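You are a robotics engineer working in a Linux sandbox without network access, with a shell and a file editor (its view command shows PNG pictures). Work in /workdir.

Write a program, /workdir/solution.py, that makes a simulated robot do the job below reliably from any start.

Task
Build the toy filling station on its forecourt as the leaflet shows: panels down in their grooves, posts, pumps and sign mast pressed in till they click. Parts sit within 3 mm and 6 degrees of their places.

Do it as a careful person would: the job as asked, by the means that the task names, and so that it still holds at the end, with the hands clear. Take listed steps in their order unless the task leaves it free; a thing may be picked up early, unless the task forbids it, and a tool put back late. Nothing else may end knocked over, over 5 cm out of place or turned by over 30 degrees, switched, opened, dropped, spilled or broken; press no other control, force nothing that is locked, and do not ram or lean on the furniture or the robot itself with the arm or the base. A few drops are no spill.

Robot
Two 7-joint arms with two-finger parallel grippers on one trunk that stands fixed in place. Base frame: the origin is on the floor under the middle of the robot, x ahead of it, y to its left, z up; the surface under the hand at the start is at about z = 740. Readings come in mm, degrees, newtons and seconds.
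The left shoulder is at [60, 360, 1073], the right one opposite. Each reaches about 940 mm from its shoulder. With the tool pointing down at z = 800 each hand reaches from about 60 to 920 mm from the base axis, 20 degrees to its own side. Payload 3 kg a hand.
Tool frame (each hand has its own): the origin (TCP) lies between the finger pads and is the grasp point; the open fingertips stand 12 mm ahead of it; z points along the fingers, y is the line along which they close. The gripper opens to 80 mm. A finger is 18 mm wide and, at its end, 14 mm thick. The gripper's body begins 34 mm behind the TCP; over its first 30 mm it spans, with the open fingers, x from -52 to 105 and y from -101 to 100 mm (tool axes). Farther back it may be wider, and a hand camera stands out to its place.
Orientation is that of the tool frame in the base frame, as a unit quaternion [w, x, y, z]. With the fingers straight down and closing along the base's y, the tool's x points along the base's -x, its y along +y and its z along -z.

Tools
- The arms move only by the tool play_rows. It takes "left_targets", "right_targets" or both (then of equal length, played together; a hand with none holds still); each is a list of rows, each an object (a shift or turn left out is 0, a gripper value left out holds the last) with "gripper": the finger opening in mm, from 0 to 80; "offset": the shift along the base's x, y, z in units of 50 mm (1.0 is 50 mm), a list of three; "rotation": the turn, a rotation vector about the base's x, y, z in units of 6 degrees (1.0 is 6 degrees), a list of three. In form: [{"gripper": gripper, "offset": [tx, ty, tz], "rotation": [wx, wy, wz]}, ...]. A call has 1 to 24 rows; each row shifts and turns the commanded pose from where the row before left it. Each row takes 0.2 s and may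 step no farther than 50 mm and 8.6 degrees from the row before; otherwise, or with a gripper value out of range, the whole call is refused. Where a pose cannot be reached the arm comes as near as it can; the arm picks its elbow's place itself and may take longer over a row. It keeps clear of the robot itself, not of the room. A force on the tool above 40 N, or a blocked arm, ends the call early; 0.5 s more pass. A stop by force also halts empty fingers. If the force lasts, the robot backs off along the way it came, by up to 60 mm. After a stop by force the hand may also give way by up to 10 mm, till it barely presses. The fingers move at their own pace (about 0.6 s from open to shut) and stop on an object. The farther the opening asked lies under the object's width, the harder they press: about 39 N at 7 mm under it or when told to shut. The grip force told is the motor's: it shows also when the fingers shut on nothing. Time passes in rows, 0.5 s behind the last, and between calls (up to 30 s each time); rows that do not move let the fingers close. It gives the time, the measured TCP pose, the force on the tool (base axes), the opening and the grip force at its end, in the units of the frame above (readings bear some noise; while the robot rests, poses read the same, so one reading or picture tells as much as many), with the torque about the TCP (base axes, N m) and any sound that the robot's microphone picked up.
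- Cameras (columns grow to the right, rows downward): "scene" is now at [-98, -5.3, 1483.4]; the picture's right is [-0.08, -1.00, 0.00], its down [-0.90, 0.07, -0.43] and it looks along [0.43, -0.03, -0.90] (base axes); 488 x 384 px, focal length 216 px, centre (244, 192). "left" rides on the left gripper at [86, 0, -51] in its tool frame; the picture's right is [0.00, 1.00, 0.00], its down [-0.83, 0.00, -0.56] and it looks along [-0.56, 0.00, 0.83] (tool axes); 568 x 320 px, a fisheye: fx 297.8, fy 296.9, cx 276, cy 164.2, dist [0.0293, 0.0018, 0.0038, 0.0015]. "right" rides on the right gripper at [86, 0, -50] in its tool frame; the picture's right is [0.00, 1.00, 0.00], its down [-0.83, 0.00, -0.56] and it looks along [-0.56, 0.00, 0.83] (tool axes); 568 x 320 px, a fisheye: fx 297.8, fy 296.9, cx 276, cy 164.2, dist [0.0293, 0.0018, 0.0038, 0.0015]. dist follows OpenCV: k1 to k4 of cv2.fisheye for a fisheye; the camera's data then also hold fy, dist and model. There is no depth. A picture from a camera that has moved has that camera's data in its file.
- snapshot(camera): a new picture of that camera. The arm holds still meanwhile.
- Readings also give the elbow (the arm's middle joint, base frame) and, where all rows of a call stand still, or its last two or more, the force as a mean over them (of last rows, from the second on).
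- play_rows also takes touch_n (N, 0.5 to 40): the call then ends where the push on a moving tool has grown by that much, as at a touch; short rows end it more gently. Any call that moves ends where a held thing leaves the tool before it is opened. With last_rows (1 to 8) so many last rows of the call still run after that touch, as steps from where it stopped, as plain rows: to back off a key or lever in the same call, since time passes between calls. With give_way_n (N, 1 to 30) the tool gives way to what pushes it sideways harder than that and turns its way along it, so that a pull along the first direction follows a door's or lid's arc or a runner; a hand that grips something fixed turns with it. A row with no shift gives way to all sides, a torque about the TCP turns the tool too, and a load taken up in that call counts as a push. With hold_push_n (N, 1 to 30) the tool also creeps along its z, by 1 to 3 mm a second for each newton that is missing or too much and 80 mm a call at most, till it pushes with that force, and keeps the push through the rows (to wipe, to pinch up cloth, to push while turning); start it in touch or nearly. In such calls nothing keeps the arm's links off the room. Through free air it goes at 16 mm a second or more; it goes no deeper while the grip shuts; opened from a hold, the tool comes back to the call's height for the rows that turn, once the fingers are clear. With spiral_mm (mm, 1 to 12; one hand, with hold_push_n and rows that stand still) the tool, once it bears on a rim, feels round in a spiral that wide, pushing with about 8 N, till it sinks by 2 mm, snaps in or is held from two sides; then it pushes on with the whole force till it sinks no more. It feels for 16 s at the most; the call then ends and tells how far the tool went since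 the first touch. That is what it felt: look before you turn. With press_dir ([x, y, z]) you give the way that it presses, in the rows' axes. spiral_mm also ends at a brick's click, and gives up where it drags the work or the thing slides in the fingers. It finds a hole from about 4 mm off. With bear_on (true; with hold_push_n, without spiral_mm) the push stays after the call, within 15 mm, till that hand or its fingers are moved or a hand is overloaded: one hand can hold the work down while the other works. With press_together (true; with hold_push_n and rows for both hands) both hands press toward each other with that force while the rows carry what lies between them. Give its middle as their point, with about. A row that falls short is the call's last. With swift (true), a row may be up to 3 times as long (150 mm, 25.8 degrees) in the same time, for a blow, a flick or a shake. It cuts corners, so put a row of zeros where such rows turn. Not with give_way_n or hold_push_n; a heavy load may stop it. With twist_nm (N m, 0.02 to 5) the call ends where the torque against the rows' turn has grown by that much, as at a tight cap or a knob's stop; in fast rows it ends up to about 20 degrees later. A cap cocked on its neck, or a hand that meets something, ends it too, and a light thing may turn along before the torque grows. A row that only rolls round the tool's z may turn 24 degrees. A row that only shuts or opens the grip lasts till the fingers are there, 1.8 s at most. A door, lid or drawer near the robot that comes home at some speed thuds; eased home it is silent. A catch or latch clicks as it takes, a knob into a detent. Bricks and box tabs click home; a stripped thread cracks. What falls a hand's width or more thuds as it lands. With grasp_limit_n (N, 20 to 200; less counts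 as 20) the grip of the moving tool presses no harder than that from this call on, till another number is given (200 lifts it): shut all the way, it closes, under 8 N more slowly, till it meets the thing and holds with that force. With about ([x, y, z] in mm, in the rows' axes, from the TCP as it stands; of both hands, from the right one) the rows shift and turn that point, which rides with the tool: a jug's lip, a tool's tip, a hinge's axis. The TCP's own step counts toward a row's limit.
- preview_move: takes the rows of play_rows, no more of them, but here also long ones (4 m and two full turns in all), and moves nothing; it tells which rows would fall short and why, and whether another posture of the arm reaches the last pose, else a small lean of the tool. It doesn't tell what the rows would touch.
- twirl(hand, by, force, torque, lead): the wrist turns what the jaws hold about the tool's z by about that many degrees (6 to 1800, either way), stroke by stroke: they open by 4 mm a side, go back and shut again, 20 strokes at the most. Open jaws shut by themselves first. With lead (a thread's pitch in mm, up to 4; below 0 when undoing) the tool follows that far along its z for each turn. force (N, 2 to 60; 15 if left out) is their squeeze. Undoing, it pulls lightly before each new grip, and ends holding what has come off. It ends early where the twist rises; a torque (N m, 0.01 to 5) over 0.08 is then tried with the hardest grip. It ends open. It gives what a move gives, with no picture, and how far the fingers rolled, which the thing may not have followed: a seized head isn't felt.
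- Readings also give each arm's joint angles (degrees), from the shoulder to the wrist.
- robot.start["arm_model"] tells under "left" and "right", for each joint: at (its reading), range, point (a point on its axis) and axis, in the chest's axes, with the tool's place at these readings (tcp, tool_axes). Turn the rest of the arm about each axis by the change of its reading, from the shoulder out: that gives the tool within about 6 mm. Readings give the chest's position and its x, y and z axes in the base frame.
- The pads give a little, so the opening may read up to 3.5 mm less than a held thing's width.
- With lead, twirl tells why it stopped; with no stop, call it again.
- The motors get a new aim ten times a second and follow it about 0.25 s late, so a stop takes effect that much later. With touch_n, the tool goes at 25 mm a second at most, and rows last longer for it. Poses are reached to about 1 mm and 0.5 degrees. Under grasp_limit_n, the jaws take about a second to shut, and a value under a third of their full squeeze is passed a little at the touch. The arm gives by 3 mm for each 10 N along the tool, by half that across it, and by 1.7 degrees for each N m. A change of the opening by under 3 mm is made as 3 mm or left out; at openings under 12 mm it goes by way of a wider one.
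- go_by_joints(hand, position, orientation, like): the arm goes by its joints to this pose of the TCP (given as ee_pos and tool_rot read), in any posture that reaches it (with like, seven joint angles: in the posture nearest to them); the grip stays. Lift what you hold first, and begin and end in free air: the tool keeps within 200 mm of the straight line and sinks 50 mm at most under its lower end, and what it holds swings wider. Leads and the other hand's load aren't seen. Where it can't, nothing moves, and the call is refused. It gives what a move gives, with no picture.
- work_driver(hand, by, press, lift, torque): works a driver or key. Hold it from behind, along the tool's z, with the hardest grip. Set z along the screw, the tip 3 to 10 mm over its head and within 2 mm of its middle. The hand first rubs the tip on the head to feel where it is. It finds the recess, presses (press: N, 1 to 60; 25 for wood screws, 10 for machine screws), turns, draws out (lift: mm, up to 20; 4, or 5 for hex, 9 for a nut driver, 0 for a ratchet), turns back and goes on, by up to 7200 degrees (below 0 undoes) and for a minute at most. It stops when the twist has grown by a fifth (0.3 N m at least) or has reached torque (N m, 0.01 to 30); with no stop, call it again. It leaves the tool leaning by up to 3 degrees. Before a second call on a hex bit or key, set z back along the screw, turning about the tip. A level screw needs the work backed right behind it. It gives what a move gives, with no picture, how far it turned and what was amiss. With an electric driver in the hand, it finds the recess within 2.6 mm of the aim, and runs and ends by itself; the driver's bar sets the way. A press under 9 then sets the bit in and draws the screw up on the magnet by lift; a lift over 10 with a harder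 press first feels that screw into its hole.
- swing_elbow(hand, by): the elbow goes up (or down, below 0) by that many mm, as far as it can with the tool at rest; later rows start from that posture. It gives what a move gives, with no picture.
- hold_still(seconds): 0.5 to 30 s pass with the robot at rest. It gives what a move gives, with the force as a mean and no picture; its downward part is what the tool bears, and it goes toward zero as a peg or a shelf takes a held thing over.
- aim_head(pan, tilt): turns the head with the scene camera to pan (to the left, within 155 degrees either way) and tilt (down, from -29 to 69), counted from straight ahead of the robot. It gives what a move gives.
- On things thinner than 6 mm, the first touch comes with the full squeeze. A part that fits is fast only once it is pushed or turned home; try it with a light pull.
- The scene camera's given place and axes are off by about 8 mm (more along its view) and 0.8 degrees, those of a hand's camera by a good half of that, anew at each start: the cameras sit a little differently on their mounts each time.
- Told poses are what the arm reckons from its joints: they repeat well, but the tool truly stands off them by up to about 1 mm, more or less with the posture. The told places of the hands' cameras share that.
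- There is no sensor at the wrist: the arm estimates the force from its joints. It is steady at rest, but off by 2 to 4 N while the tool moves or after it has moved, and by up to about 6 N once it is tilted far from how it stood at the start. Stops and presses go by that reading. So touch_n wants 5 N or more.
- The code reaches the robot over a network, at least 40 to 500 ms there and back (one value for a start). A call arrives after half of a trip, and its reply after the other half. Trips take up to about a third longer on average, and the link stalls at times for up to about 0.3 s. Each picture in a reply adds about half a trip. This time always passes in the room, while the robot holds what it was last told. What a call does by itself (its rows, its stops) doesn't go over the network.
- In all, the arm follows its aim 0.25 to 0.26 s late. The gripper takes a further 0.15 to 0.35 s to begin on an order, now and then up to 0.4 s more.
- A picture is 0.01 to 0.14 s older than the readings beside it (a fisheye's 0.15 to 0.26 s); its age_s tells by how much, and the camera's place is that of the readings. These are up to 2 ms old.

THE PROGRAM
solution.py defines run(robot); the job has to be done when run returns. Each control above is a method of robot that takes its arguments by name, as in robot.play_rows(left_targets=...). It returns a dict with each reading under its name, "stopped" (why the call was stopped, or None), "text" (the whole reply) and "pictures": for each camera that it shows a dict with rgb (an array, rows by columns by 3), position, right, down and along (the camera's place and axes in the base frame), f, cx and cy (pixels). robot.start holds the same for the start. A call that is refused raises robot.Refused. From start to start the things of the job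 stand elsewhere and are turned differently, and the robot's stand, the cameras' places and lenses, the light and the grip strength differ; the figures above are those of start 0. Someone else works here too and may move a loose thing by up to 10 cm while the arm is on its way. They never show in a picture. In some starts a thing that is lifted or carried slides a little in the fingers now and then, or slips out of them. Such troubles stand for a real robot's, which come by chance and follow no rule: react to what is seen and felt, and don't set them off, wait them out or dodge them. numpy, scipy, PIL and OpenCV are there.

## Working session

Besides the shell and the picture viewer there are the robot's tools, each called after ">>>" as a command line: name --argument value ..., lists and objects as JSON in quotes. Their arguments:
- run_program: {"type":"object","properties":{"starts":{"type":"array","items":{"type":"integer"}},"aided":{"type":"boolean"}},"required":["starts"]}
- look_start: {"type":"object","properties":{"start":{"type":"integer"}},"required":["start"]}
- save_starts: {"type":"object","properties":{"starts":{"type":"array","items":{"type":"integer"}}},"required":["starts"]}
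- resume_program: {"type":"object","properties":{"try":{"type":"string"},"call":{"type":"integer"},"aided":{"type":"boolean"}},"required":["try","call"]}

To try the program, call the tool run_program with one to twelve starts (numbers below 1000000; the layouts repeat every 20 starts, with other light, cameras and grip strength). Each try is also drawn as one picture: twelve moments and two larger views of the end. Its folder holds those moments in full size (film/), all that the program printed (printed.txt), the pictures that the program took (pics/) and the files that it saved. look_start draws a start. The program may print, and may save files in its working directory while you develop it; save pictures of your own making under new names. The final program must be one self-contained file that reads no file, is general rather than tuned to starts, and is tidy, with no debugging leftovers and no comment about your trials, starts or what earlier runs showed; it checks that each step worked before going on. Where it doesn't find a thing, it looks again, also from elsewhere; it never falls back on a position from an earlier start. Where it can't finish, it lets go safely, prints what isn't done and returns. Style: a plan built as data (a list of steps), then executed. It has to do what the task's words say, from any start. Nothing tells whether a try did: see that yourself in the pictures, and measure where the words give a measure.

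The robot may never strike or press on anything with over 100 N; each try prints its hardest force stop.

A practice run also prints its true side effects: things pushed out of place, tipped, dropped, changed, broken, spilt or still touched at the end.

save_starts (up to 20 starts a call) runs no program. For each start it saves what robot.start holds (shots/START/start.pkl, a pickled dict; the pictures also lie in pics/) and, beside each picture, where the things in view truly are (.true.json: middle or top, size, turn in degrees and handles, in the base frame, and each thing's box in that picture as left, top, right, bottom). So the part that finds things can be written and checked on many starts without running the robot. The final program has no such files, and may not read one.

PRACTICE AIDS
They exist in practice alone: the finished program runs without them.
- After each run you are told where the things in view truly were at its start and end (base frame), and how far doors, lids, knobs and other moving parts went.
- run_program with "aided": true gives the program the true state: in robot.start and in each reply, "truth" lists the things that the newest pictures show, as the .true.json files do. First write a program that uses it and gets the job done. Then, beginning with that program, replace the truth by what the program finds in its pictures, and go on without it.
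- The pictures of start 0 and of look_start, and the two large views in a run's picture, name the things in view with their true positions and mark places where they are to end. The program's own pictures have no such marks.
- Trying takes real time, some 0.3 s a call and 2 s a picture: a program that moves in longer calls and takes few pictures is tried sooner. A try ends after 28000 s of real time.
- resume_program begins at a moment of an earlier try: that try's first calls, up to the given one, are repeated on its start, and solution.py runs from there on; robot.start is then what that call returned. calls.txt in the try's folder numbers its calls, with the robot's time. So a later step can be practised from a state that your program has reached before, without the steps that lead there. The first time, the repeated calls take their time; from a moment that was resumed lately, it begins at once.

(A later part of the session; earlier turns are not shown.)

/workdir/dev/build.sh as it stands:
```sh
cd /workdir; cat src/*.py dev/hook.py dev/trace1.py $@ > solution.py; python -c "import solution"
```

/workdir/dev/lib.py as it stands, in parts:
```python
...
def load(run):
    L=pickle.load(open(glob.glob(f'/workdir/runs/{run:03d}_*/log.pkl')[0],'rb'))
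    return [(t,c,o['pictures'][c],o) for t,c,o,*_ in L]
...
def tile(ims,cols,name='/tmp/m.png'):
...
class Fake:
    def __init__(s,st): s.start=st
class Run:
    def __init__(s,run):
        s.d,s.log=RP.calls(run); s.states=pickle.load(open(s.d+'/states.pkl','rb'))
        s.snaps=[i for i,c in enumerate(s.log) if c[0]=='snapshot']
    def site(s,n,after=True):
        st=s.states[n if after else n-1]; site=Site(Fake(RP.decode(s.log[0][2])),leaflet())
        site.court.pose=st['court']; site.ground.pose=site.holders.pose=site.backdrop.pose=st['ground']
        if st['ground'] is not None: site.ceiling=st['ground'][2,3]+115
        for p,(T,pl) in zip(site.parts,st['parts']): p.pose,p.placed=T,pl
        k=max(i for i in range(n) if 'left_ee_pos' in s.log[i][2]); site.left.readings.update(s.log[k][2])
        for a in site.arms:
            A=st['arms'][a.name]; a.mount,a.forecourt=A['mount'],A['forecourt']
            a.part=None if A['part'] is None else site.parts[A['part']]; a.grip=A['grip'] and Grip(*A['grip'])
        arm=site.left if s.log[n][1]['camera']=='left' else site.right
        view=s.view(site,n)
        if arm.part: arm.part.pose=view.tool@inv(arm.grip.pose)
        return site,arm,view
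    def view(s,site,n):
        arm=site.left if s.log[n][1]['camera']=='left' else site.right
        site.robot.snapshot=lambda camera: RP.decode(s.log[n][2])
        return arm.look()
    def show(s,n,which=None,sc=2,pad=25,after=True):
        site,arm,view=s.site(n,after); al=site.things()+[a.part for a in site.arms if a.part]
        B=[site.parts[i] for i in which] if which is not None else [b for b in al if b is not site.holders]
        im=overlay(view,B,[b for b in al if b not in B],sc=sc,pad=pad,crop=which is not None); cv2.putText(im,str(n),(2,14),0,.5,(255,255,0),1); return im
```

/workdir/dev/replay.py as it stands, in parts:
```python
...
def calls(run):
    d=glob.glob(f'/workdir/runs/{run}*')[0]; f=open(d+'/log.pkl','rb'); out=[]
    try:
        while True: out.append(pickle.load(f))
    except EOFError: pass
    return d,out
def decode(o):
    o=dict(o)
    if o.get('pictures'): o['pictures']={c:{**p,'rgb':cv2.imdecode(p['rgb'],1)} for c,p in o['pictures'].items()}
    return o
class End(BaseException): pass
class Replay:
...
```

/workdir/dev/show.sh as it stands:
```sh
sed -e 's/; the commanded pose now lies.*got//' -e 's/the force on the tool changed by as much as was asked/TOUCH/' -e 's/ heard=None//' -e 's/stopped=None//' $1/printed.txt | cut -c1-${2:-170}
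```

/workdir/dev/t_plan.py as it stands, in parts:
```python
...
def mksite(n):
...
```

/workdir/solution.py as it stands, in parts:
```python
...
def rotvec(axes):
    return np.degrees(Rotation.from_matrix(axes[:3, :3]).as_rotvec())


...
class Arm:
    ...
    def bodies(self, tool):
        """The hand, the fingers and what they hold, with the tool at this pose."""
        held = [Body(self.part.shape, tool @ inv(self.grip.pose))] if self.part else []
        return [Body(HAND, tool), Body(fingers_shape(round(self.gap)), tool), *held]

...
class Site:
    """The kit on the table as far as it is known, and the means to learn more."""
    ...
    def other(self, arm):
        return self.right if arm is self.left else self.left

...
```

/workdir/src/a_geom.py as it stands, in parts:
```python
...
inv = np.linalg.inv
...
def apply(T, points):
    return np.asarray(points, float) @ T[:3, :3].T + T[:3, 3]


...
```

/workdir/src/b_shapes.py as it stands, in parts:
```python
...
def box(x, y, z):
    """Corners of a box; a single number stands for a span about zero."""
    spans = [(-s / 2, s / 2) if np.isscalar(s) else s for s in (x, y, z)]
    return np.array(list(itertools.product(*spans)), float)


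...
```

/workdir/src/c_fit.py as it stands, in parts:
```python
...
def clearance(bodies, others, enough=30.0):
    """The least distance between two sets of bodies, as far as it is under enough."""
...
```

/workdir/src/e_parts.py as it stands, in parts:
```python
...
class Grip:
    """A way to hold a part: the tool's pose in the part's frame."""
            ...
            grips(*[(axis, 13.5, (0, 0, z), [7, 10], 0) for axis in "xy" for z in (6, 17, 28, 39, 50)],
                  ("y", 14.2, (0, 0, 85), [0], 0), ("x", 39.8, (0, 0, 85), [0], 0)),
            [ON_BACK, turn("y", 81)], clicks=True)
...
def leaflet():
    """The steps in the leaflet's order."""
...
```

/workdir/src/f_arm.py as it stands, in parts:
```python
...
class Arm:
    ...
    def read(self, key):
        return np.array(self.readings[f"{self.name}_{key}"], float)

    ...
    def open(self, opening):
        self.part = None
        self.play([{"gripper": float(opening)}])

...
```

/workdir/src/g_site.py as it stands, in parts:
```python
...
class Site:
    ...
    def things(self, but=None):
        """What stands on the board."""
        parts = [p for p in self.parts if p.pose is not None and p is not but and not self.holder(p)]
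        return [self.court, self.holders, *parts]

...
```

```bash
cd /workdir; sh dev/show.sh runs/012_start4 170 | head -140; cat /tmp/plan.txt | cut -c1-170 | grep -B0 "start\|FAIL\|DETOUR\|NO V"
```

```text
   [24] calibrate left [ 3.97 -0.04  1.17 -0.06  0.15  0.69] [505.21  -9.5  761.37   0.04   0.18 -89.95]
   [41] calibrate right [-2.1  -1.4  -6.19 -0.23  0.05 -0.12] [504.46  -9.64 761.47   0.11   0.14 -90.11]
   [44] refit_lying roof 0.79 n=2 [ 551.15 -425.73  761.46] d=309
   [44] refit_lying sign mast 0.65 n=4 [ 452.63 -189.16  754.35] d=317
   [44] refit_lying green pump 0.51 n=6 [ 552.7  -203.97  757.41] d=303
   [44] refit_lying ramp 0.84 n=4 [ 359.57 -259.5   757.5 ] d=330
   [47] refit_lying green pump 0.80 n=6 [ 552.58 -204.25  757.53] d=227
   [50] refit_lying red pump 0.71 n=6 [ 335.7  -137.77  757.4 ] d=259
   [50] refit_lying ramp 0.66 n=4 [ 359.61 -259.93  758.12] d=227
post 1 89.8
   [50] route 1.0s l w16.0 at[ 0.  0. 59.] lean10 yaw-0 c0.4+0.0 -> l w16.0 at[ 0.  0. 59.] lean10 yaw-0 c0.3+0.0 
   [63] vantage yaw45 lean26 d258
   [68] held 0.94/91 0.90/116 moved [ 0.02  0.65  0.29  0.03 -0.1  -0.02] gap 15.6
    gate h=12.4 nose [-0.15 -0.21] [0.1  0.05 0.03] F [ 1.  -1.7  1.6] gap 15.6 
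    enter h=5.1 nose [-0.03 -0.  ] [0.1  0.05 0.03] F [ 0.  -0.7  0.9] gap 15.6 
    down h=1.5 nose [ 0.28 -0.1 ] [0.1  0.05 0.03] F [-0.2  0.   1.2] gap 15.6 
   [75] play_rows  heard=snap
    home h=-0.0 nose [0.51 0.48] [ 0.33 -0.3  -0.05] F [ 3.  -0.8  3.3] gap 15.6 
   sits 0.86 [ 0.01  0.19  0.29  0.28  0.04 -0.02]
post 2 137.7
   [82] route 0.8s l w16.0 at[ 0.  0. 59.] lean10 yaw0 c0.8+0.0 -> l w16.0 at[ 0.  0. 59.] lean10 yaw0 c0.4+0.0 
   [95] vantage yaw45 lean26 d258
   [100] held 0.94/89 0.80/115 moved [-0.94  0.39  0.63  0.2   0.2   0.07] gap 15.6
    gate h=12.7 nose [-0.09  0.14] [-0.2   0.13  0.12] F [-1.5  1.1  2.2] gap 15.6 
    enter h=4.8 nose [0.03 0.05] [-0.2   0.13  0.12] F [-2.1 -1.7  0.8] gap 15.6 
    down h=1.6 nose [-0.17  0.06] [-0.2   0.13  0.12] F [-0.2 -0.9  2. ] gap 15.6 
   [108] play_rows  heard=snap
    home h=-0.1 nose [0.67 0.68] [ 0.14 -0.23  0.03] F [-0.5 -1.   4.1] gap 15.6 
   sits 0.78 [ 0.11  0.16  0.52  0.37 -0.05  0.15]
post 3 186.1
   [115] route 0.7s l w16.0 at[ 0.  0. 59.] lean10 yaw-0 c1.2+0.0 -> l w16.0 at[ 0.  0. 59.] lean10 yaw0 c0.3+0.0 
   [128] vantage yaw45 lean26 d258
   [133] held 0.92/91 0.85/115 moved [-0.18  0.51  0.63  0.21  0.02  0.06] gap 15.6
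    gate h=12.7 nose [-0.14 -0.18] [-0.02  0.07 -0.26] F [-0.2  1.8  0.7] gap 15.6 
    enter h=4.9 nose [ 0.12 -0.16] [-0.02 -0.04 -0.25] F [-1.   0.6  3.1] gap 15.6 
    down h=1.4 nose [ 0.13 -0.25] [-0.02 -0.04 -0.25] F [-0.8  0.6  3.1] gap 15.6 
   [137] play_rows  heard=snap
    home h=-0.1 nose [-0.06  0.06] [-0.02 -0.05 -0.36] F [0.1 1.2 5.1] gap 15.6 
   sits 0.83 [ 0.1   0.12  0.27  0.4  -0.22 -0.16]
post 4 230.1
   [144] route 0.6s l w16.0 at[ 0.  0. 59.] lean10 yaw-0 c1.4+0.0 -> l w16.0 at[ 0.  0. 59.] lean10 yaw0 c0.4+0.0 
   [157] vantage yaw75 lean26 d288
   [162] held 0.96/97 0.50/113 moved [ 0.18  0.5  -0.07  0.12 -0.46  0.03] gap 15.6
    gate h=12.5 nose [-0.07  0.16] [ 0.02 -0.54 -0.2 ] F [-1.5  0.5  0.7] gap 15.6 
    enter h=4.4 nose [ 0.46 -0.13] [ 0.02 -0.54 -0.2 ] F [-1.   0.1  0.8] gap 15.6 
    down h=1.8 nose [0.46 0.07] [ 0.02 -0.54 -0.2 ] F [-1.1 -0.1  1.4] gap 15.6 
   [169] play_rows  heard=snap
    home h=0.4 nose [ 0.23 -0.05] [ 0.25 -0.43 -0.21] F [-2.8  0.2  3.8] gap 15.6 
   sits 0.74 [ 0.15  0.51  0.32  0.59 -0.25  0.  ]
yellow wall 276.9
   [176] route 0.5s l w4.0 at[ 0.  0. 60.] lean0 yaw-90 c0.1+0.0 -> l w4.0 at[ 0.  0. 60.] lean0 yaw-90 c0.1+0.6 
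   [189] vantage yaw30 lean26 d288
   [194] refit_forecourt left 0.70 [ 0.68  0.79 -0.3   0.13  0.01 -0.  ]
   [194] held 0.96/84 0.76/111 moved [-0.63  0.37 -0.85  0.05  0.44  0.13] gap 3.5
    gate h=71.8 nose [-0.16 -0.22] [-0.41  0.06 -0.34] F [0.4 1.3 0.5] gap 3.5 
    enter h=64.0 nose [-0.24  0.18] [-0.41  0.06 -0.34] F [0.3 0.9 1.8] gap 3.5 
    down h=1.4 nose [ 0.51 -0.06] [-0.41  0.06 -0.34] F [ 1.8 -0.3  1.2] gap 3.5 
    home h=1.2 nose [0.33 0.22] [-0.33  0.15 -0.34] F [0.8 0.7 5.5] gap 3.5 
   [207] refit_forecourt left 0.65 [ 0.71  0.54 -0.19  0.13 -0.01  0.  ]
   sits 0.71 [ 0.49  0.53  0.84  0.2   0.93 -0.17]
blue window 324.8
   [207] route 0.3s l w4.0 at[ 0.  0. 60.] lean10 yaw-90 c0.4+0.0 -> l w4.0 at[ 0.  0. 60.] lean10 yaw0 c0.3+0.0 
   [220] vantage yaw75 lean26 d288
   [225] held 0.70/93 0.79/163 moved [-0.75  0.5  -0.5  -0.09  0.   -0.03] gap 3.5
    gate h=71.5 nose [-0.26  0.2 ] [-0.24 -0.13  0.09] F [-0.4  1.4  0.7] gap 3.5 
    enter h=64.6 nose [0.05 0.18] [-0.24 -0.13  0.09] F [-1.2  1.3  3.3] gap 3.5 
    down h=1.4 nose [-0.58 -0.34] [-0.24 -0.13  0.09] F [ 0.8 -0.1  1.5] gap 3.5 
    home h=0.9 nose [-0.6  -0.24] [-0.24 -0.02  0.09] F [0.5 0.3 1.8] gap 3.5 
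   sits 0.71 [-0.13 -0.48  0.47 -0.38 -0.64  0.17]
red door 373.4
   [238] route 0.4s l w4.0 at[ 0.  0. 60.] lean10 yaw-90 c0.3+0.0 -> l w4.0 at[ 0.  0. 60.] lean10 yaw-90 c0.3+0.0 
   [251] vantage yaw135 lean26 d288
   [256] held 0.76/87 0.80/144 moved [ 0.13  0.09 -1.44  0.01  0.52  0.07] gap 3.5
    gate h=71.5 nose [-0.47 -0.1 ] [ 0.07 -0.23  0.04] F [-0.5 -0.2  1. ] gap 3.5 
    enter h=63.9 nose [ 0.25 -0.  ] [ 0.07 -0.23  0.04] F [1.  0.8 0.4] gap 3.5 
    down h=1.8 nose [-0.04 -0.41] [ 0.07 -0.23  0.04] F [ 0.6 -0.6  0.3] gap 3.5 
    home h=1.3 nose [0.1  0.28] [ 0.07 -0.07  0.04] F [0.7 0.  3.6] gap 3.5 
   sits 0.8 [-0.14  0.23  1.2  -0.26  0.32  0.09]
roof 431.9
   [276] route 0.4s r w15.9 at[-0.  0. 25.] lean1 yaw14 c0.5+0.0 -> r w15.9 at[-0.  0. 25.] lean0 yaw90 c0.8+0.0 
   [289] vantage yaw-135 lean26 d288
   [294] held 0.82/159 0.70/155 moved [-0.66  0.86 -0.17 -0.05 -0.03  0.2 ] gap 15.4
    gate h=11.8 nose [-0.19 -0.02] [-0.03 -0.22 -0.  ] F [0.9 1.  0.7] gap 15.4 
    enter h=2.5 nose [-0.   -0.13] [-0.03 -0.22 -0.  ] F [ 1.4 -0.5  1.3] gap 15.4 
    down h=1.4 nose [-0.2  -0.13] [-0.03 -0.22 -0.  ] F [0.8 0.  1.5] gap 15.4 
    home h=1.1 nose [-0.51  0.4 ] [0.05 0.03 0.24] F [0.1 0.5 0.5] gap 15.4 
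   [306] refit_forecourt left 0.87 [-0.39  1.37 -0.64  0.24  0.06  0.07]
   sits 0.72 [ 0.39 -0.62  1.23  0.35 -0.05  0.39]
sign mast 481.2
   [306] route 7.8s r w13.5 at[  0. -10.   6.] lean4 yaw136 c0.5+0.0 -> l w14.2 at[ 0.  0. 85.] lean0 yaw-90 c0.9+0.0 meet [ 484. -180.  939.]
   [317] route 2.3s  -> l w14.2 at[ 0.  0. 85.] lean0 yaw-90 c0.9+0.0 meet [ 484. -180.  938.]
   [324] held 0.62/109 moved [ 0.89  0.04 -0.21 -0.09  0.59  0.05] gap 13.1
   [335] vantage yaw135 lean26 d288
   [340] refit_forecourt right 0.80 [0.83 0.56 1.22 0.02 0.18 0.38]
   [340] held 0.79/105 0.56/168 moved [ 0.88  0.13  0.01 -0.01 -0.05 -0.03] gap 13.6
    gate h=12.1 nose [-0.1  -0.22] [ 0.2  -0.28 -0.21] F [0.7 1.5 0.6] gap 13.6 
    enter h=4.8 nose [0.08 0.02] [ 0.28 -0.2  -0.21] F [0.6 1.3 0.2] gap 13.6 
    down h=2.1 nose [0.08 0.02] [ 0.28 -0.2  -0.13] F [1.3 0.4 0.2] gap 13.6 
   [347] play_rows  heard=snap
    home h=0.7 nose [0.69 0.55] [ 0.36 -0.44 -0.21] F [-0.7 -0.7  3.7] gap 13.6 
   [354] refit_forecourt right 0.83 [1.4  1.02 1.44 0.06 0.2  0.33]
   sits 0.65 [0.09 0.11 0.56 0.14 0.37 0.02]
red pump 582.2
   [354] route 6.9s l w27.9 at[ 0. -8.  9.] lean10 yaw6 c2.6+0.0 -> r w19.8 at[ 0.  0. 48.] lean0 yaw90 c0.5+0.8 meet [ 484. -180.  931.]
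   [365] route 1.6s  -> r w19.8 at[ 0.  0. 48.] lean0 yaw90 c0.5+0.8 meet [ 484. -180.  931.]
   [372] held 0.88/76 moved [ 1.85  0.09 -0.8  -0.    0.41 -0.12] gap 27.1
   [382] go_by_joints left None [ 430.    400.   1036.47] [-14. -29.   8. 153.   4.  56. -10.]
   [385] vantage yaw-30 lean26 d288
   [388] go_by_joints left None [387.55  38.85 941.2 ] [ 32.  -7.   8. 157. -39.   5.  48.]
   [392] held 0.61/67 0.66/99 moved [ 0.42  0.33 -1.64 -0.23  0.09  0.04] gap 19.3
    gate h=12.2 nose [ 0.13 -0.02] [ 0.23 -0.06 -0.14] F [-0.5 -0.8  0.8] gap 19.3 
    enter h=5.0 nose [0.22 0.09] [ 0.23 -0.06 -0.14] F [-1.1  0.8  0.2] gap 19.3 
    down h=1.9 nose [ 0.24 -0.02] [ 0.31  0.02 -0.14] F [-0.2 -1.3  2.5] gap 19.3 
   [399] play_rows  heard=snap
    home h=0.4 nose [ 0.1  -0.28] [ 0.15 -0.14 -0.31] F [ 1.5 -0.4  4.9] gap 19.3 
   sits 0.69 [-0.06  0.24 -0.34  0.63 -1.2   0.39]
green pump 684.3
   [406] route 5.6s r w27.9 at[ 0. -8. 13.] lean20 yaw-176 c2.3+1.1 -> l w27.9 at[ 0.  1. 52.] lean10 yaw-0 c2.0+0.8 meet [ 484. -180.  914.]
   [417] route 2.1s  -> l w27.9 at[ 0.  1. 52.] lean10 yaw-0 c2.0+0.8 meet [ 484. -180.  915.]
   [424] held 0.80/141 moved [-0.69 -0.15  1.49 -0.02  0.82  0.06] gap 27.1
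   [436] go_by_joints left None [525.44 -96.07 987.81] [ 47.  19.  -1. 107.  -9.  47.  51.]
   [437] vantage yaw135 lean26 d258
   [442] refit_forecourt right 0.84 [1.46 0.09 1.29 0.15 0.13 0.16]
   [442] held 0.80/101 0.69/130 moved [-1.42  0.41  0.75 -0.24 -0.16  0.03] gap 27.1
    gate h=12.6 nose [-0.12  0.09] [-0.02 -0.01  0.33] F [2.9 1.6 1.4] gap 27.1 
    enter h=4.7 nose [-0.36  0.1 ] [-0.02 -0.01  0.33] F [ 2.7 -0.2  1.9] gap 27.1 
    down h=1.6 nose [-0.48 -0.29] [-0.02 -0.01  0.33] F [ 1.  -0.9  0.6] gap 27.1 
   [446] play_rows  heard=snap
    home h=0.4 nose [-0.24 -0.24] [-0.25  0.22  0.31] F [0.7 0.6 3.3] gap 27.1 
   [453] refit_forecourt right 0.89 [1.38 0.09 1.16 0.18 0.05 0.22]
   sits 0.77 [ 0.22 -0.47  0.28 -0.13 -0.43  0.46]
ramp 774.5
   [453] route 2.9s r w63.6 at[27.  0. 25.] lean0 yaw-83 c3.9+1.5 -> r w63.6 at[27.  0. 25.] lean0 yaw90 c1.2+0.0 
   [468] vantage yaw-30 lean26 d288
   [470] go_by_joints left it found no way there; nothing moved [323.35 -73.35 941.2 ] [ 20.   2.  33. 147. -61.  17.  82.]
ramp: the left arm did not get there
   [474] vantage yaw-30 lean26 d288
   [476] go_by_joints left it found no way there; nothing moved [323.37 -73.47 941.2 ] [ 16.   2.  38. 147. -61.  17.  82.]
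ramp: the left arm did not get there
   [480] vantage yaw-30 lean26 d288
start 0 [455. -10.]
--
start 2 [605.  40.]
--
start 3 [505. -60.]
--
start 5 [505.  40.]
--
start 6 [505. -60.]
--
start 7 [455.  90.]
--
start 8 [605.  40.]
--
   green pump DETOUR r w27.9 at[ 0. -4. 44.] lean0 yaw171 c0.6+0.0 -> r w27.9 at[ 0. -4. 44.] lean0 yaw111 c1.3+0.0 [289.  -8.  -0.]
--
start 9 [505.  90.]
--
start 10 [605.  40.]
--
start 11 [605. -10.]
--
  sign mast FAIL no way was found to take hold of it 5.8
--
start 12 [605.  40.]
--
  sign mast FAIL no way was found to take hold of it 7.8
--
start 13 [455. -10.]
--
start 14 [555.  40.]
--
start 15 [605.  40.]
--
start 16 [605. -10.]
--
start 17 [455.  90.]
--
start 18 [455.  90.]
--
start 19 [555.  40.]
```

```bash
cd /workdir && python - <<'E'
exec(open('/workdir/dev/lib.py').read())
d,log=RP.calls('012')
for i in (386,387,388,389,469,470,471,472,473):
    n,kw,o=log[i]; print(i,n,o['t'],o['left_ee_pos'],o['left_joint angles'],o['left_elbow'],o['right_ee_pos'],o['right_elbow'],[l for l in o['text'].split('\n') if not l.startswith(('left_','right_','chest','head','t:'))])
E
grep -A6 "start 11\|start 12" /tmp/plan.txt | cut -c1-190; awk '/^start/{s=$0} /c[3-9]\.[0-9]\+|\+[2-9]\./{print s,$0}' /tmp/plan.txt | cut -c1-200
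```

```text
386 play_rows 660.8 [387.8, 39.3, 925.1] [-17.9, -8.7, 62.7, 159.7, -11.5, -0.6, 28.1] [73.0, 287.1, 1391.1] [527.6, -41.4, 834.9] [242.8, -260.9, 1324.9] ["left joints allow a turn about the tool's z of: [70.0, -20.0]"]
387 play_rows 661.7 [388.2, 39.5, 941.0] [-1.7, -10.1, 47.8, 159.9, -5.0, 2.2, 22.0] [60.8, 299.1, 1393.8] [527.6, -41.5, 834.8] [242.8, -260.9, 1324.9] ["left joints allow a turn about the tool's z of: [0.0, -10.0]"]
388 go_by_joints 663.7 [387.8, 39.1, 941.0] [31.6, -6.7, 7.5, 157.4, -39.3, 4.9, 47.6] [91.9, 328.0, 1396.1] [527.6, -41.3, 834.9] [242.8, -260.9, 1324.9] []
389 play_rows 665.0 [387.3, 38.8, 925.4] [26.4, -3.4, 10.8, 155.7, -52.1, 3.2, 58.7] [109.2, 319.2, 1393.0] [527.6, -41.4, 834.9] [242.8, -260.9, 1324.9] ["left joints allow a turn about the tool's z of: [70.0, -20.0]"]
469 play_rows 816.0 [329.5, -45.1, 912.2] [20.5, 2.5, 33.0, 147.1, -61.6, 17.1, 83.0] [122.0, 288.7, 1386.0] [463.9, -152.9, 803.2] [213.3, -285.1, 1351.0] ['left hand out of reach, approached as far as the arm can: row 14 (row 14: the arm would meet the other arm; short by 30.0 mm and 4.0 degrees)', "left joints allow a turn about the tool's z of: [0.0, -10.0]"]
470 play_rows 816.8 [329.2, -44.9, 914.7] [20.5, 2.0, 33.1, 147.3, -60.6, 17.0, 82.1] [118.9, 290.2, 1385.9] [463.4, -152.5, 803.3] [213.3, -285.1, 1351.0] ['left hand out of reach, approached as far as the arm can: row 1 (row 1: the arm would meet the other arm; short by 28.0 mm and 0.0 degrees)', "left joints allow a turn about the tool's z of: [0.0, -10.0]"]
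471 play_rows 818.4 [329.3, -44.9, 914.7] [20.5, 2.0, 33.1, 147.3, -60.6, 17.0, 82.1] [118.9, 290.2, 1385.9] [463.4, -152.5, 803.3] [213.3, -285.1, 1351.0] ['left hand out of reach, approached as far as the arm can: row 1 (row 1: the arm would meet the other arm; short by 15.0 mm and 2.0 degrees)', "left joints allow a turn about the tool's z of: [0.0, -10.0]"]
472 play_rows 822.4 [430.5, 400.5, 1036.3] [16.0, -30.8, -22.0, 152.4, -12.3, 57.2, 3.3] [-23.8, 415.9, 1384.2] [463.6, -152.8, 803.2] [213.3, -285.1, 1351.0] ["left joints allow a turn about the tool's z of: [250.0, -170.0]"]
473 play_rows 823.7 [429.7, 400.4, 1036.0] [15.7, -30.9, -21.3, 152.7, -12.9, 57.2, 4.5] [-25.0, 415.0, 1384.0] [463.4, -152.6, 803.3] [213.3, -285.1, 1351.0] ["left joints allow a turn about the tool's z of: [250.0, -170.0]"]
start 11 [605. -10.]
 roof    0s r w15.9 at[ 0.  0. 25.] lean0 yaw9 c0.5+0.0 -> r w15.9 at[ 0.  0. 25.] lean0 yaw90 c0.9+0.0  | yaw-30 lean26 d288 ax0.8 c0.3
  sign mast FAIL no way was found to take hold of it 5.8
 red pu  4s r w27.9 at[ 0. -8.  9.] lean10 yaw32 c1.7+0.0 -> l w19.8 at[ 1.  0. 52.] lean10 yaw90 c2.6+1.2 meet 3.6 | yaw45 lean26 d258 ax0.6 c0.3
 green   5s l w27.9 at[ 0. -4. 10.] lean0 yaw13 c1.1+0.0 -> r w27.9 at[ 0.  1. 52.] lean10 yaw0 c1.2+0.8 meet 3.6 | yaw-45 lean26 d288 ax0.6 c0.1
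 ramp    0s r w63.6 at[27.  0. 14.] lean0 yaw-49 c0.2+0.0 -> r w63.6 at[27.  0. 14.] lean0 yaw90 c0.1+0.1  | yaw-30 lean26 d288 ax0.8 c0.3
start 12 [605.  40.]
 roof    0s r w15.9 at[-0.  0. 25.] lean0 yaw91 c0.4+0.0 -> r w15.9 at[-0.  0. 25.] lean0 yaw90 c1.4+0.0  | yaw-30 lean26 d288 ax0.8 c0.6
  sign mast FAIL no way was found to take hold of it 7.8
 red pu  6s r w27.9 at[ 0. -8. 41.] lean20 yaw-124 c2.1+0.0 -> l w19.8 at[-0.  0. 48.] lean0 yaw90 c2.4+0.8 meet 5.1 | yaw45 lean26 d288 ax0.6 c0.2
 green   4s r w27.9 at[ 0. -4. 10.] lean0 yaw20 c0.6+0.0 -> l w27.9 at[ 0.  1. 52.] lean10 yaw0 c1.6+0.8 meet 3.6 | yaw135 lean26 d258 ax0.6 c0.3
 ramp    1s r w63.6 at[27.  0. 14.] lean0 yaw60 c0.2+0.0 -> r w63.6 at[27.  0. 14.] lean0 yaw90 c0.1+0.1  | yaw-30 lean26 d288 ax0.8 c0.3
start 13 [455. -10.]
start 3 [505. -60.]  red pu  4s r w27.9 at[ 0. -8. 10.] lean0 yaw148 c0.9+0.7 -> l w19.8 at[ 0.  0. 44.] lean0 yaw90 c3.2+1.1 meet 4.5 | yaw105 lean26 d288 ax0.2 c0.1
start 5 [505.  40.]  roof    0s r w15.9 at[ 0.  0. 25.] lean0 yaw112 c0.4+2.4 -> r w15.9 at[ 0.  0. 25.] lean0 yaw90 c1.3+0.0  | yaw-135 lean26 d288 ax0.6 c0.2
start 6 [505. -60.]  red pu  5s r w27.9 at[ 0. -8.  9.] lean10 yaw37 c1.4+0.0 -> l w19.8 at[-0.  0. 48.] lean0 yaw90 c3.6+0.8 meet 3.8 | yaw105 lean26 d288 ax0.2 c0.1
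start 6 [505. -60.]  ramp    3s r w63.6 at[43.  0. 14.] lean0 yaw97 c0.7+2.2 -> r w63.6 at[43.  0. 14.] lean0 yaw-90 c0.9+0.0  | yaw-45 lean26 d258 ax0.6 c0.3
start 7 [455.  90.]  roof    1s r w15.9 at[-0.  0. 25.] lean0 yaw135 c0.4+3.8 -> r w15.9 at[-0.  0. 25.] lean0 yaw90 c1.9+0.0  | yaw-135 lean26 d288 ax0.6 c0.1
start 13 [455. -10.]  red pu  8s l w27.9 at[ 0. -8.  9.] lean10 yaw65 c3.3+0.0 -> r w19.8 at[ 0.  0. 48.] lean0 yaw90 c0.5+0.8 meet 4.2 | yaw-135 lean12 d313 ax0.5 c0.0
start 16 [605. -10.]  red pu  8s l w27.9 at[ 0. -8.  9.] lean10 yaw34 c3.6+0.0 -> r w19.8 at[ 0.  0. 48.] lean0 yaw90 c0.5+0.8 meet 3.6 | yaw-30 lean26 d288 ax0.8 c0.2
```

```bash
cd /workdir && sed -n '1,4p;468,474p' runs/012_start4/calls.txt | cut -c1-150; cat > /tmp/a.py <<'E'
exec(open('/workdir/dev/t_plan.py').read().split("if __name__")[0])
def top(site,sc=1.6,box=(100,420,-200,60)):
    im=np.full((int((box[3]-box[2])*sc),int((box[1]-box[0])*sc),3),255,np.uint8)
    for b in site.things():
        for c in b.shape.pieces:
            p=apply(inv(site.court.pose)@b.pose,c)[:,:2]; p=np.c_[p[:,0]-box[0],box[3]-p[:,1]]*sc
            cv2.polylines(im,[cv2.convexHull(p.astype(np.int32))],True,(0,0,0),1)
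    return im
tile([top(mksite(n)) for n in (11,12)],2)
for n in (11,12):
    s=mksite(n); p=s.parts[8]; print(clearance([p],s.things(p)), [ (x['centre'],x['tilt'],x['foot_top_z']) for x in json.load(open(f'/workdir/shots/{n}/pics/000_scene.true.json'))['things'] if 'mast' in x['name']])
E
python /tmp/a.py
```

```text
1 3.7 s play_rows
2 5.0 s play_rows
3 8.1 s play_rows
4 10.2 s play_rows
468 811.9 s play_rows
469 816.0 s play_rows
470 816.8 s play_rows
471 818.4 s play_rows
472 822.4 s play_rows
473 823.7 s play_rows
474 825.0 s play_rows
(420, 1032, 3)
1.9123906609042365 [([527.0, -275.0, 755.0], 90, [748.0, 762.0])]
1.1252285420645887 [([517.0, -175.0, 755.0], 90, [748.0, 762.0])]
```

View /tmp/m.png

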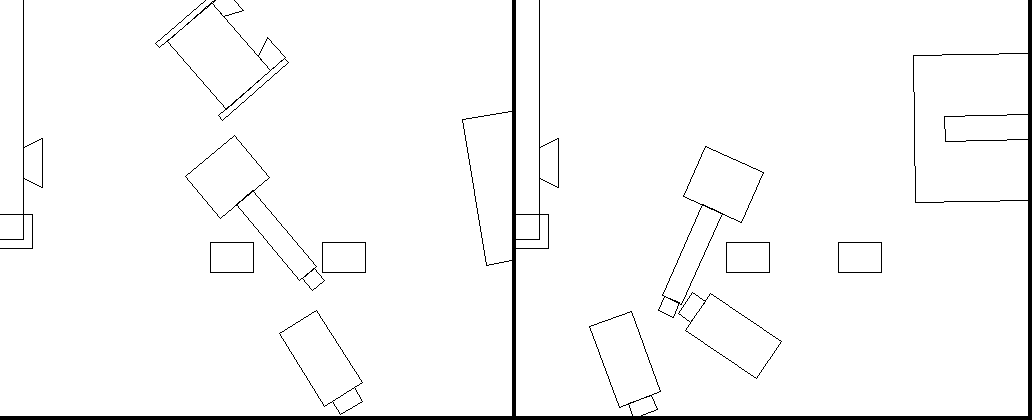

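```bash
cd /workdir && python - <<'E'
def sub(f,a,b):
    s=open(f).read(); assert s.count(a)==1,(f,a,s.count(a)); open(f,'w').write(s.replace(a,b))
sub('src/e_parts.py','''("y", 14.2, (0, 0, 85), [0], 0), ("x", 39.8, (0, 0, 85), [0], 0)),''','''("y", 14.2, (0, 0, 85), [0], 0), ("x", 39.8, (0, 0, 85), [0, 7, 10], 0),
                  ("x", 39.8, (0, 0, 72), [7, 10], 0)),''')
E
cat > dev/hook.py <<'E'


# ======== development hooks
import pickle as _pk, time as _time
np.set_printoptions(suppress=True, precision=2, linewidth=170)
SITES = []; RESUME = None
def _state():
    if not SITES: return None
    s = SITES[-1]
    return dict(court=s.court.pose, ground=s.ground.pose, parts=[(p.pose, p.placed, p.last) for p in s.parts],
        arms={a.name: dict(mount=a.mount, camera=a.camera, forecourt=a.forecourt, part=a.part and s.parts.index(a.part),
                           grip=a.grip and (a.grip.pose, a.grip.width)) for a in s.arms})
def _restore(site, st):
    site.court.pose = st['court']; site.ground.pose = site.holders.pose = site.backdrop.pose = st['ground']
    if st['ground'] is not None: site.ceiling = st['ground'][2, 3] + 115
    for p, t in zip(site.parts, st['parts']): p.pose, p.placed, p.last = t
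    for a in site.arms:
        A = st['arms'][a.name]; a.mount, a.forecourt = A['mount'], A['forecourt']
        a.part = None if A['part'] is None else site.parts[A['part']]; a.grip = A['grip'] and Grip(*A['grip'])
class _Log:
    def __init__(s, robot):
        s._r = robot; s.start = robot.start; s.Refused = robot.Refused; s.n = 0
        s.f = open('log.pkl', 'wb')
        if RESUME:
            s.start = RESUME['start']
        s._put('start', {}, s.start, None)
    def _put(s, name, kw, o, st):
        o = dict(o)
        if o.get('pictures'):
            o['pictures'] = {c: {**p, 'rgb': cv2.imencode('.png', p['rgb'])[1]} for c, p in o['pictures'].items()}
        _pk.dump((name, kw, o, st), s.f); s.f.flush()
    def __getattr__(s, name):
        def call(**kw):
            st = _state(); s.n += 1
            try: o = getattr(s._r, name)(**kw)
            except s.Refused as e:
                s._put(name, kw, {'refused': str(e)}, st); print(f'   [{s.n}] {name} REFUSED {e}'); raise
            s._put(name, kw, o, st)
            if o.get('truth'): s.truth = o['truth']
            if o.get('stopped') or o.get('heard'): print(f'   [{s.n}] {name} stopped={o.get("stopped")} heard={o.get("heard")}')
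            if name == 'play_rows':
                for l in o['text'].split('\n'):
                    if 'out of reach' in l: print(f'   [{s.n}]', l[l.index('(row'):][:110])
            return o
        return call
def p6(T): return np.round(np.r_[T[:3, 3], rotvec(T)], 2)
_init, _survey = Site.__init__, Site.survey
def _init2(s, *a): _init(s, *a); SITES.append(s)
def _survey2(s):
    if not RESUME: return _survey(s)
    s.left.readings.update({k: v for k, v in LOG._r.start.items() if k != 'pictures'}); _restore(s, RESUME['state'])
Site.__init__, Site.survey = _init2, _survey2
_run = run
def run(robot):
    global LOG
    LOG = _Log(robot)
    t = _time.process_time(); w = _time.time()
    try: _run(LOG)
    finally: print('calls', LOG.n, 'cpu', round(_time.process_time() - t), 'wall', round(_time.time() - w))
E
cat > dev/resume.py <<'E'
"""python dev/resume.py RUN N: writes /tmp/res.py, which restores the program's state after its call N."""
import sys,pickle,base64,numpy as np
sys.path.insert(0,'/workdir/dev'); import replay as RP
d,log=RP.calls(sys.argv[1]); n=int(sys.argv[2]); st=RP.decode(log[0][2]); st.pop('truth',None)
st['pictures']={c:{**p,'rgb':p['rgb'][:8,:8].copy()} for c,p in st['pictures'].items()}
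open('/tmp/res.py','w').write('import base64\nRESUME = _pk.loads(base64.b64decode(%r))\n'%base64.b64encode(pickle.dumps(dict(start=st,state=log[n+1][3]))))
print(d,'call',n-sum(c[0]=='preview_move' and 0 for c in log[:n+1]))
E
python - <<'E'
s=open('/workdir/dev/replay.py').read(); open('/workdir/dev/replay.py','w').write(s[:s.index('class End')])
s=open('/workdir/dev/lib.py').read()
a=s.index('class Run:'); b=s.index('    def view(s,site,n)')
s=s[:a]+'''_h=open('/workdir/dev/hook.py').read(); exec(_h[_h.index('def _restore'):_h.index('class _Log')])
class Run:
    def __init__(s,run):
        s.d,s.log=RP.calls(run); s.snaps=[i for i,c in enumerate(s.log) if c[0]=='snapshot']
    def site(s,n,after=True):
        m=n
        while after and m+1<len(s.log) and s.log[m][0]=='snapshot': m+=1
        site=Site(Fake(RP.decode(s.log[0][2])),leaflet()); _restore(site,s.log[m][3])
        k=max(i for i in range(n+1) if 'left_ee_pos' in s.log[i][2]); site.left.readings.update(s.log[k][2])
        if s.log[n][0]!='snapshot': return site
        arm=site.left if s.log[n][1]['camera']=='left' else site.right
        view=s.view(site,n); view.screens+=site.other(arm).bodies(site.other(arm).tool)[:2]
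        return site,arm,view
'''+s[b:]
open('/workdir/dev/lib.py','w').write(s)
E
cat > /tmp/x.py <<'E'
import numpy as np
def run(robot):
    print(robot.start['left_ee_pos'], robot.start['right_ee_pos'])
    p=np.array(robot.start['left_ee_pos'])
    from scipy.spatial.transform import Rotation as R
    rv=(R.from_euler('z',-30,degrees=True)*R.from_euler('y',-26,degrees=True)).as_rotvec(degrees=True)/6
    for t in ((323,-73,891),(300,-20,930)):
        r=robot.preview_move(left_targets=[{'offset':((np.array(t)-p)/50).tolist(),'rotation':rv.tolist()},{'offset':[0,0,1]},{'offset':[0,0,-1.5]}])
        print({k:v for k,v in r.items()})
    try: print(open('/workdir/dev/build.sh').read())
    except Exception as e: print(e)
E
cp /tmp/x.py solution.py
```

```text
(no output)
```

>>> resume_program --try "012_start4" --call 468 --aided true

```text
start 4: the program ran to its end; ended at 813 s after 2 calls; force stops 0; side effects: fs ramp is still touched; picture: runs/013_start4/film.png
truly, at the start (base frame, mm): red door panel middle [500.0, 200.0, 782.0], turned -90.0 degrees; blue window panel middle [500.0, 300.0, 782.0], turned -90.0 degrees; yellow wall panel middle [585.0, 200.0, 782.0], turned -90.0 degrees; red shop roof middle [552.0, -426.0, 762.0], turned 14.0 degrees; black toy ramp middle [360.0, -260.0, 758.0], turned 97.0 degrees; grooved post middle [410.0, 175.0, 792.0], turned -90.0 degrees; grooved post middle [410.0, 230.0, 792.0], turned -90.0 degrees; grooved post middle [410.0, 285.0, 792.0], turned -90.0 degrees; grooved post middle [410.0, 340.0, 792.0], turned -90.0 degrees; red toy fuel pump middle [336.0, -138.0, 758.0], turned 95.0 degrees; green toy fuel pump middle [553.0, -204.0, 758.0], turned -86.0 degrees; yellow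 sign mast middle [454.0, -191.0, 755.0], turned -134.0 degrees; toy forecourt middle [505.0, -16.0, 755.0], turned -90.0 degrees; filling station kit board middle [490.0, -30.0, 752.0], turned -90.0 degrees; filling station leaflet middle [800.0, -83.0, 873.0], turned -83.0 degrees
truly, at the end (base frame, mm): red door panel middle [509.0, 55.0, 796.0], turned -90.0 degrees; blue window panel middle [545.0, 92.0, 797.0], turned 0.0 degrees; yellow wall panel middle [581.0, 56.0, 796.0], turned -90.0 degrees; red shop roof middle [545.0, 55.0, 846.0], turned 90.0 degrees; black toy ramp middle [464.0, -153.0, 788.0], turned -89.0 degrees; grooved post middle [581.0, 92.0, 796.0], turned -90.0 degrees; grooved post middle [581.0, 20.0, 796.0], turned -90.0 degrees; grooved post middle [509.0, 92.0, 796.0], turned -90.0 degrees; grooved post middle [509.0, 20.0, 796.0], turned -90.0 degrees; red toy fuel pump middle [527.0, -40.0, 784.0], turned 90.0 degrees; green toy fuel pump middle [527.0, -96.0, 784.0], turned -90.0 degrees; yellow sign mast middle [577.0, -96.0, 805.0], turned 90.0 degrees; filling station kit board middle [490.0, -30.0, 752.0], turned -90.0 degrees; toy forecourt middle [505.0, -16.0, 755.0], turned -90.0 degrees; filling station leaflet middle [800.0, -83.0, 873.0], turned -83.0 degrees; blue plug middle [537.0, 662.0, 746.0], turned -90.0 degrees
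'every row is in reach', 'every row is in reach': '', 'truth': [{'name': 'red door panel', 'centre': [509.0, 55.0, 796.0], 'size': [63.0, 4.0, 69.0], 'yaw': -90.0, 'tilt': 0, 'foot_top_z': [762.0, 831.0]}, {'name': 'blue window panel', 'centre': [545.0, 92.0, 797.0], 'size': [63.0, 4.0, 69.0], 'yaw': 0.0, 'tilt': 0, 'foot_top_z': [762.0, 831.0]}, {'name': 'yellow wall panel', 'centre': [581.0, 56.0, 796.0], 'size': [63.0, 4.0, 69.0], 'yaw': -90.0, 'tilt': 0, 'foot_top_z': [762.0, 831.0]}, {'name': 'red shop roof', 'centre': [545.0, 55.0, 846.0], 'size': [92.0, 92.0, 28.0], 'yaw': 90.0, 'tilt': 0, 'foot_top_z': [832.0, 860.0]}, {'name': 'black toy ramp', 'centre': [464.0, -153.0, 788.0], 'size': [56.0, 64.0, 20.0], 'yaw': -89.0, 'tilt': 0, 'foot_top_z': [778.0, 799.0]}, {'name': 'grooved post', 'centre': [581.0, 92.0, 796.0], 'size': [16.0, 16.0, 87.0], 'yaw': -90.0, 'tilt': 0, 'foot_top_z': [752.0, 839.0]}, {'name': 'grooved post', 'centre': [581.0, 20.0, 796.0], 'size': [16.0, 16.0, 87.0], 'yaw': -90.0, 'tilt': 0, 'foot_top_z': [752.0, 839.0]}, {'name': 'grooved post', 'centre': [509.0, 92.0, 796.0], 'size': [16.0, 16.0, 87.0], 'yaw': -90.0, 'tilt': 0, 'foot_top_z': [752.0, 839.0]}, {'name': 'grooved post', 'centre': [509.0, 20.0, 796.0], 'size': [16.0, 16.0, 87.0], 'yaw': -90.0, 'tilt': 0, 'foot_top_z': [752.0, 839.0]}, {'name': 'red toy fuel pump', 'centre': [527.0, -40.0, 784.0], 'size': [28.0, 20.0, 64.0], 'yaw': 90.0, 'tilt': 0, 'foot_top_z': [752.0, 816.0]}, {'name': 'green toy fuel pump', 'centre': [527.0, -96.0, 784.0], 'size': [28.0, 20.0, 64.0], 'yaw': -90.0, 'tilt': 0, 'foot_top_z': [752.0, 816.0]}, {'name': 'yellow sign mast', 'centre': [577.0, -96.0, 805.0], 'size': [40.0, 14.0, 106.0], 'yaw': 90.0, 'tilt': 0, 'foot_top_z': [752.0, 858.0]}, {'name': 'filling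 station kit board', 'centre': [490.0, -30.0, 752.0], 'size': [860.0, 340.0, 24.0], 'yaw': -90.0, 'tilt': 0, 'foot_top_z': [740.0, 764.0]}, {'name': 'toy forecourt', 'centre': [505.0, -16.0, 755.0], 'size': [242.0, 180.0, 14.0], 'yaw': -90.0, 'tilt': 0, 'foot_top_z': [748.0, 762.0]}, {'name': 'filling station leaflet', 'centre': [800.0, -83.0, 873.0], 'size': [420.0, 193.0, 265.0], 'yaw': -83.0, 'tilt': 0, 'foot_top_z': [740.0, 1005.0]}, {'name': 'blue plug', 'centre': [537.0, 662.0, 746.0], 'size': [18.0, 12.0, 47.0], 'yaw': -90.0, 'tilt': 90, 'foot_top_z': [740.0, 752.0]}], 'pictures': {}}
cd /workdir; cat src/*.py dev/hook.py dev/trace1.py $@ > solution.py; python -c "import solution"
```

```bash
cd /workdir; sed "s/'truth'.*//" runs/013_start4/printed.txt | cut -c1-900; cat runs/013_start4/calls.txt | tail -3
```

```text
[430.0, 400.8, 1037.5] [463.5, -152.5, 803.3]
{'stopped': None, 'text': 'left hand would fall short: row 1, 2, 3 (row 1: the arm would meet the other arm; short by 23.0 mm and 2.0 degrees; another posture of the arm reaches the last pose)', 'left hand would fall short': 'row 1, 2, 3 (row 1: the arm would meet the other arm; short by 23.0 mm and 2.0 degrees; another posture of the arm reaches the last pose)', 
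{'stopped': None, 'text': 'every row is in reach', 'every row is in reach': '', 
cd /workdir; cat src/*.py dev/hook.py dev/trace1.py $@ > solution.py; python -c "import solution"

468 811.9 s play_rows
469 812.6 s preview_move
470 812.8 s preview_move
```

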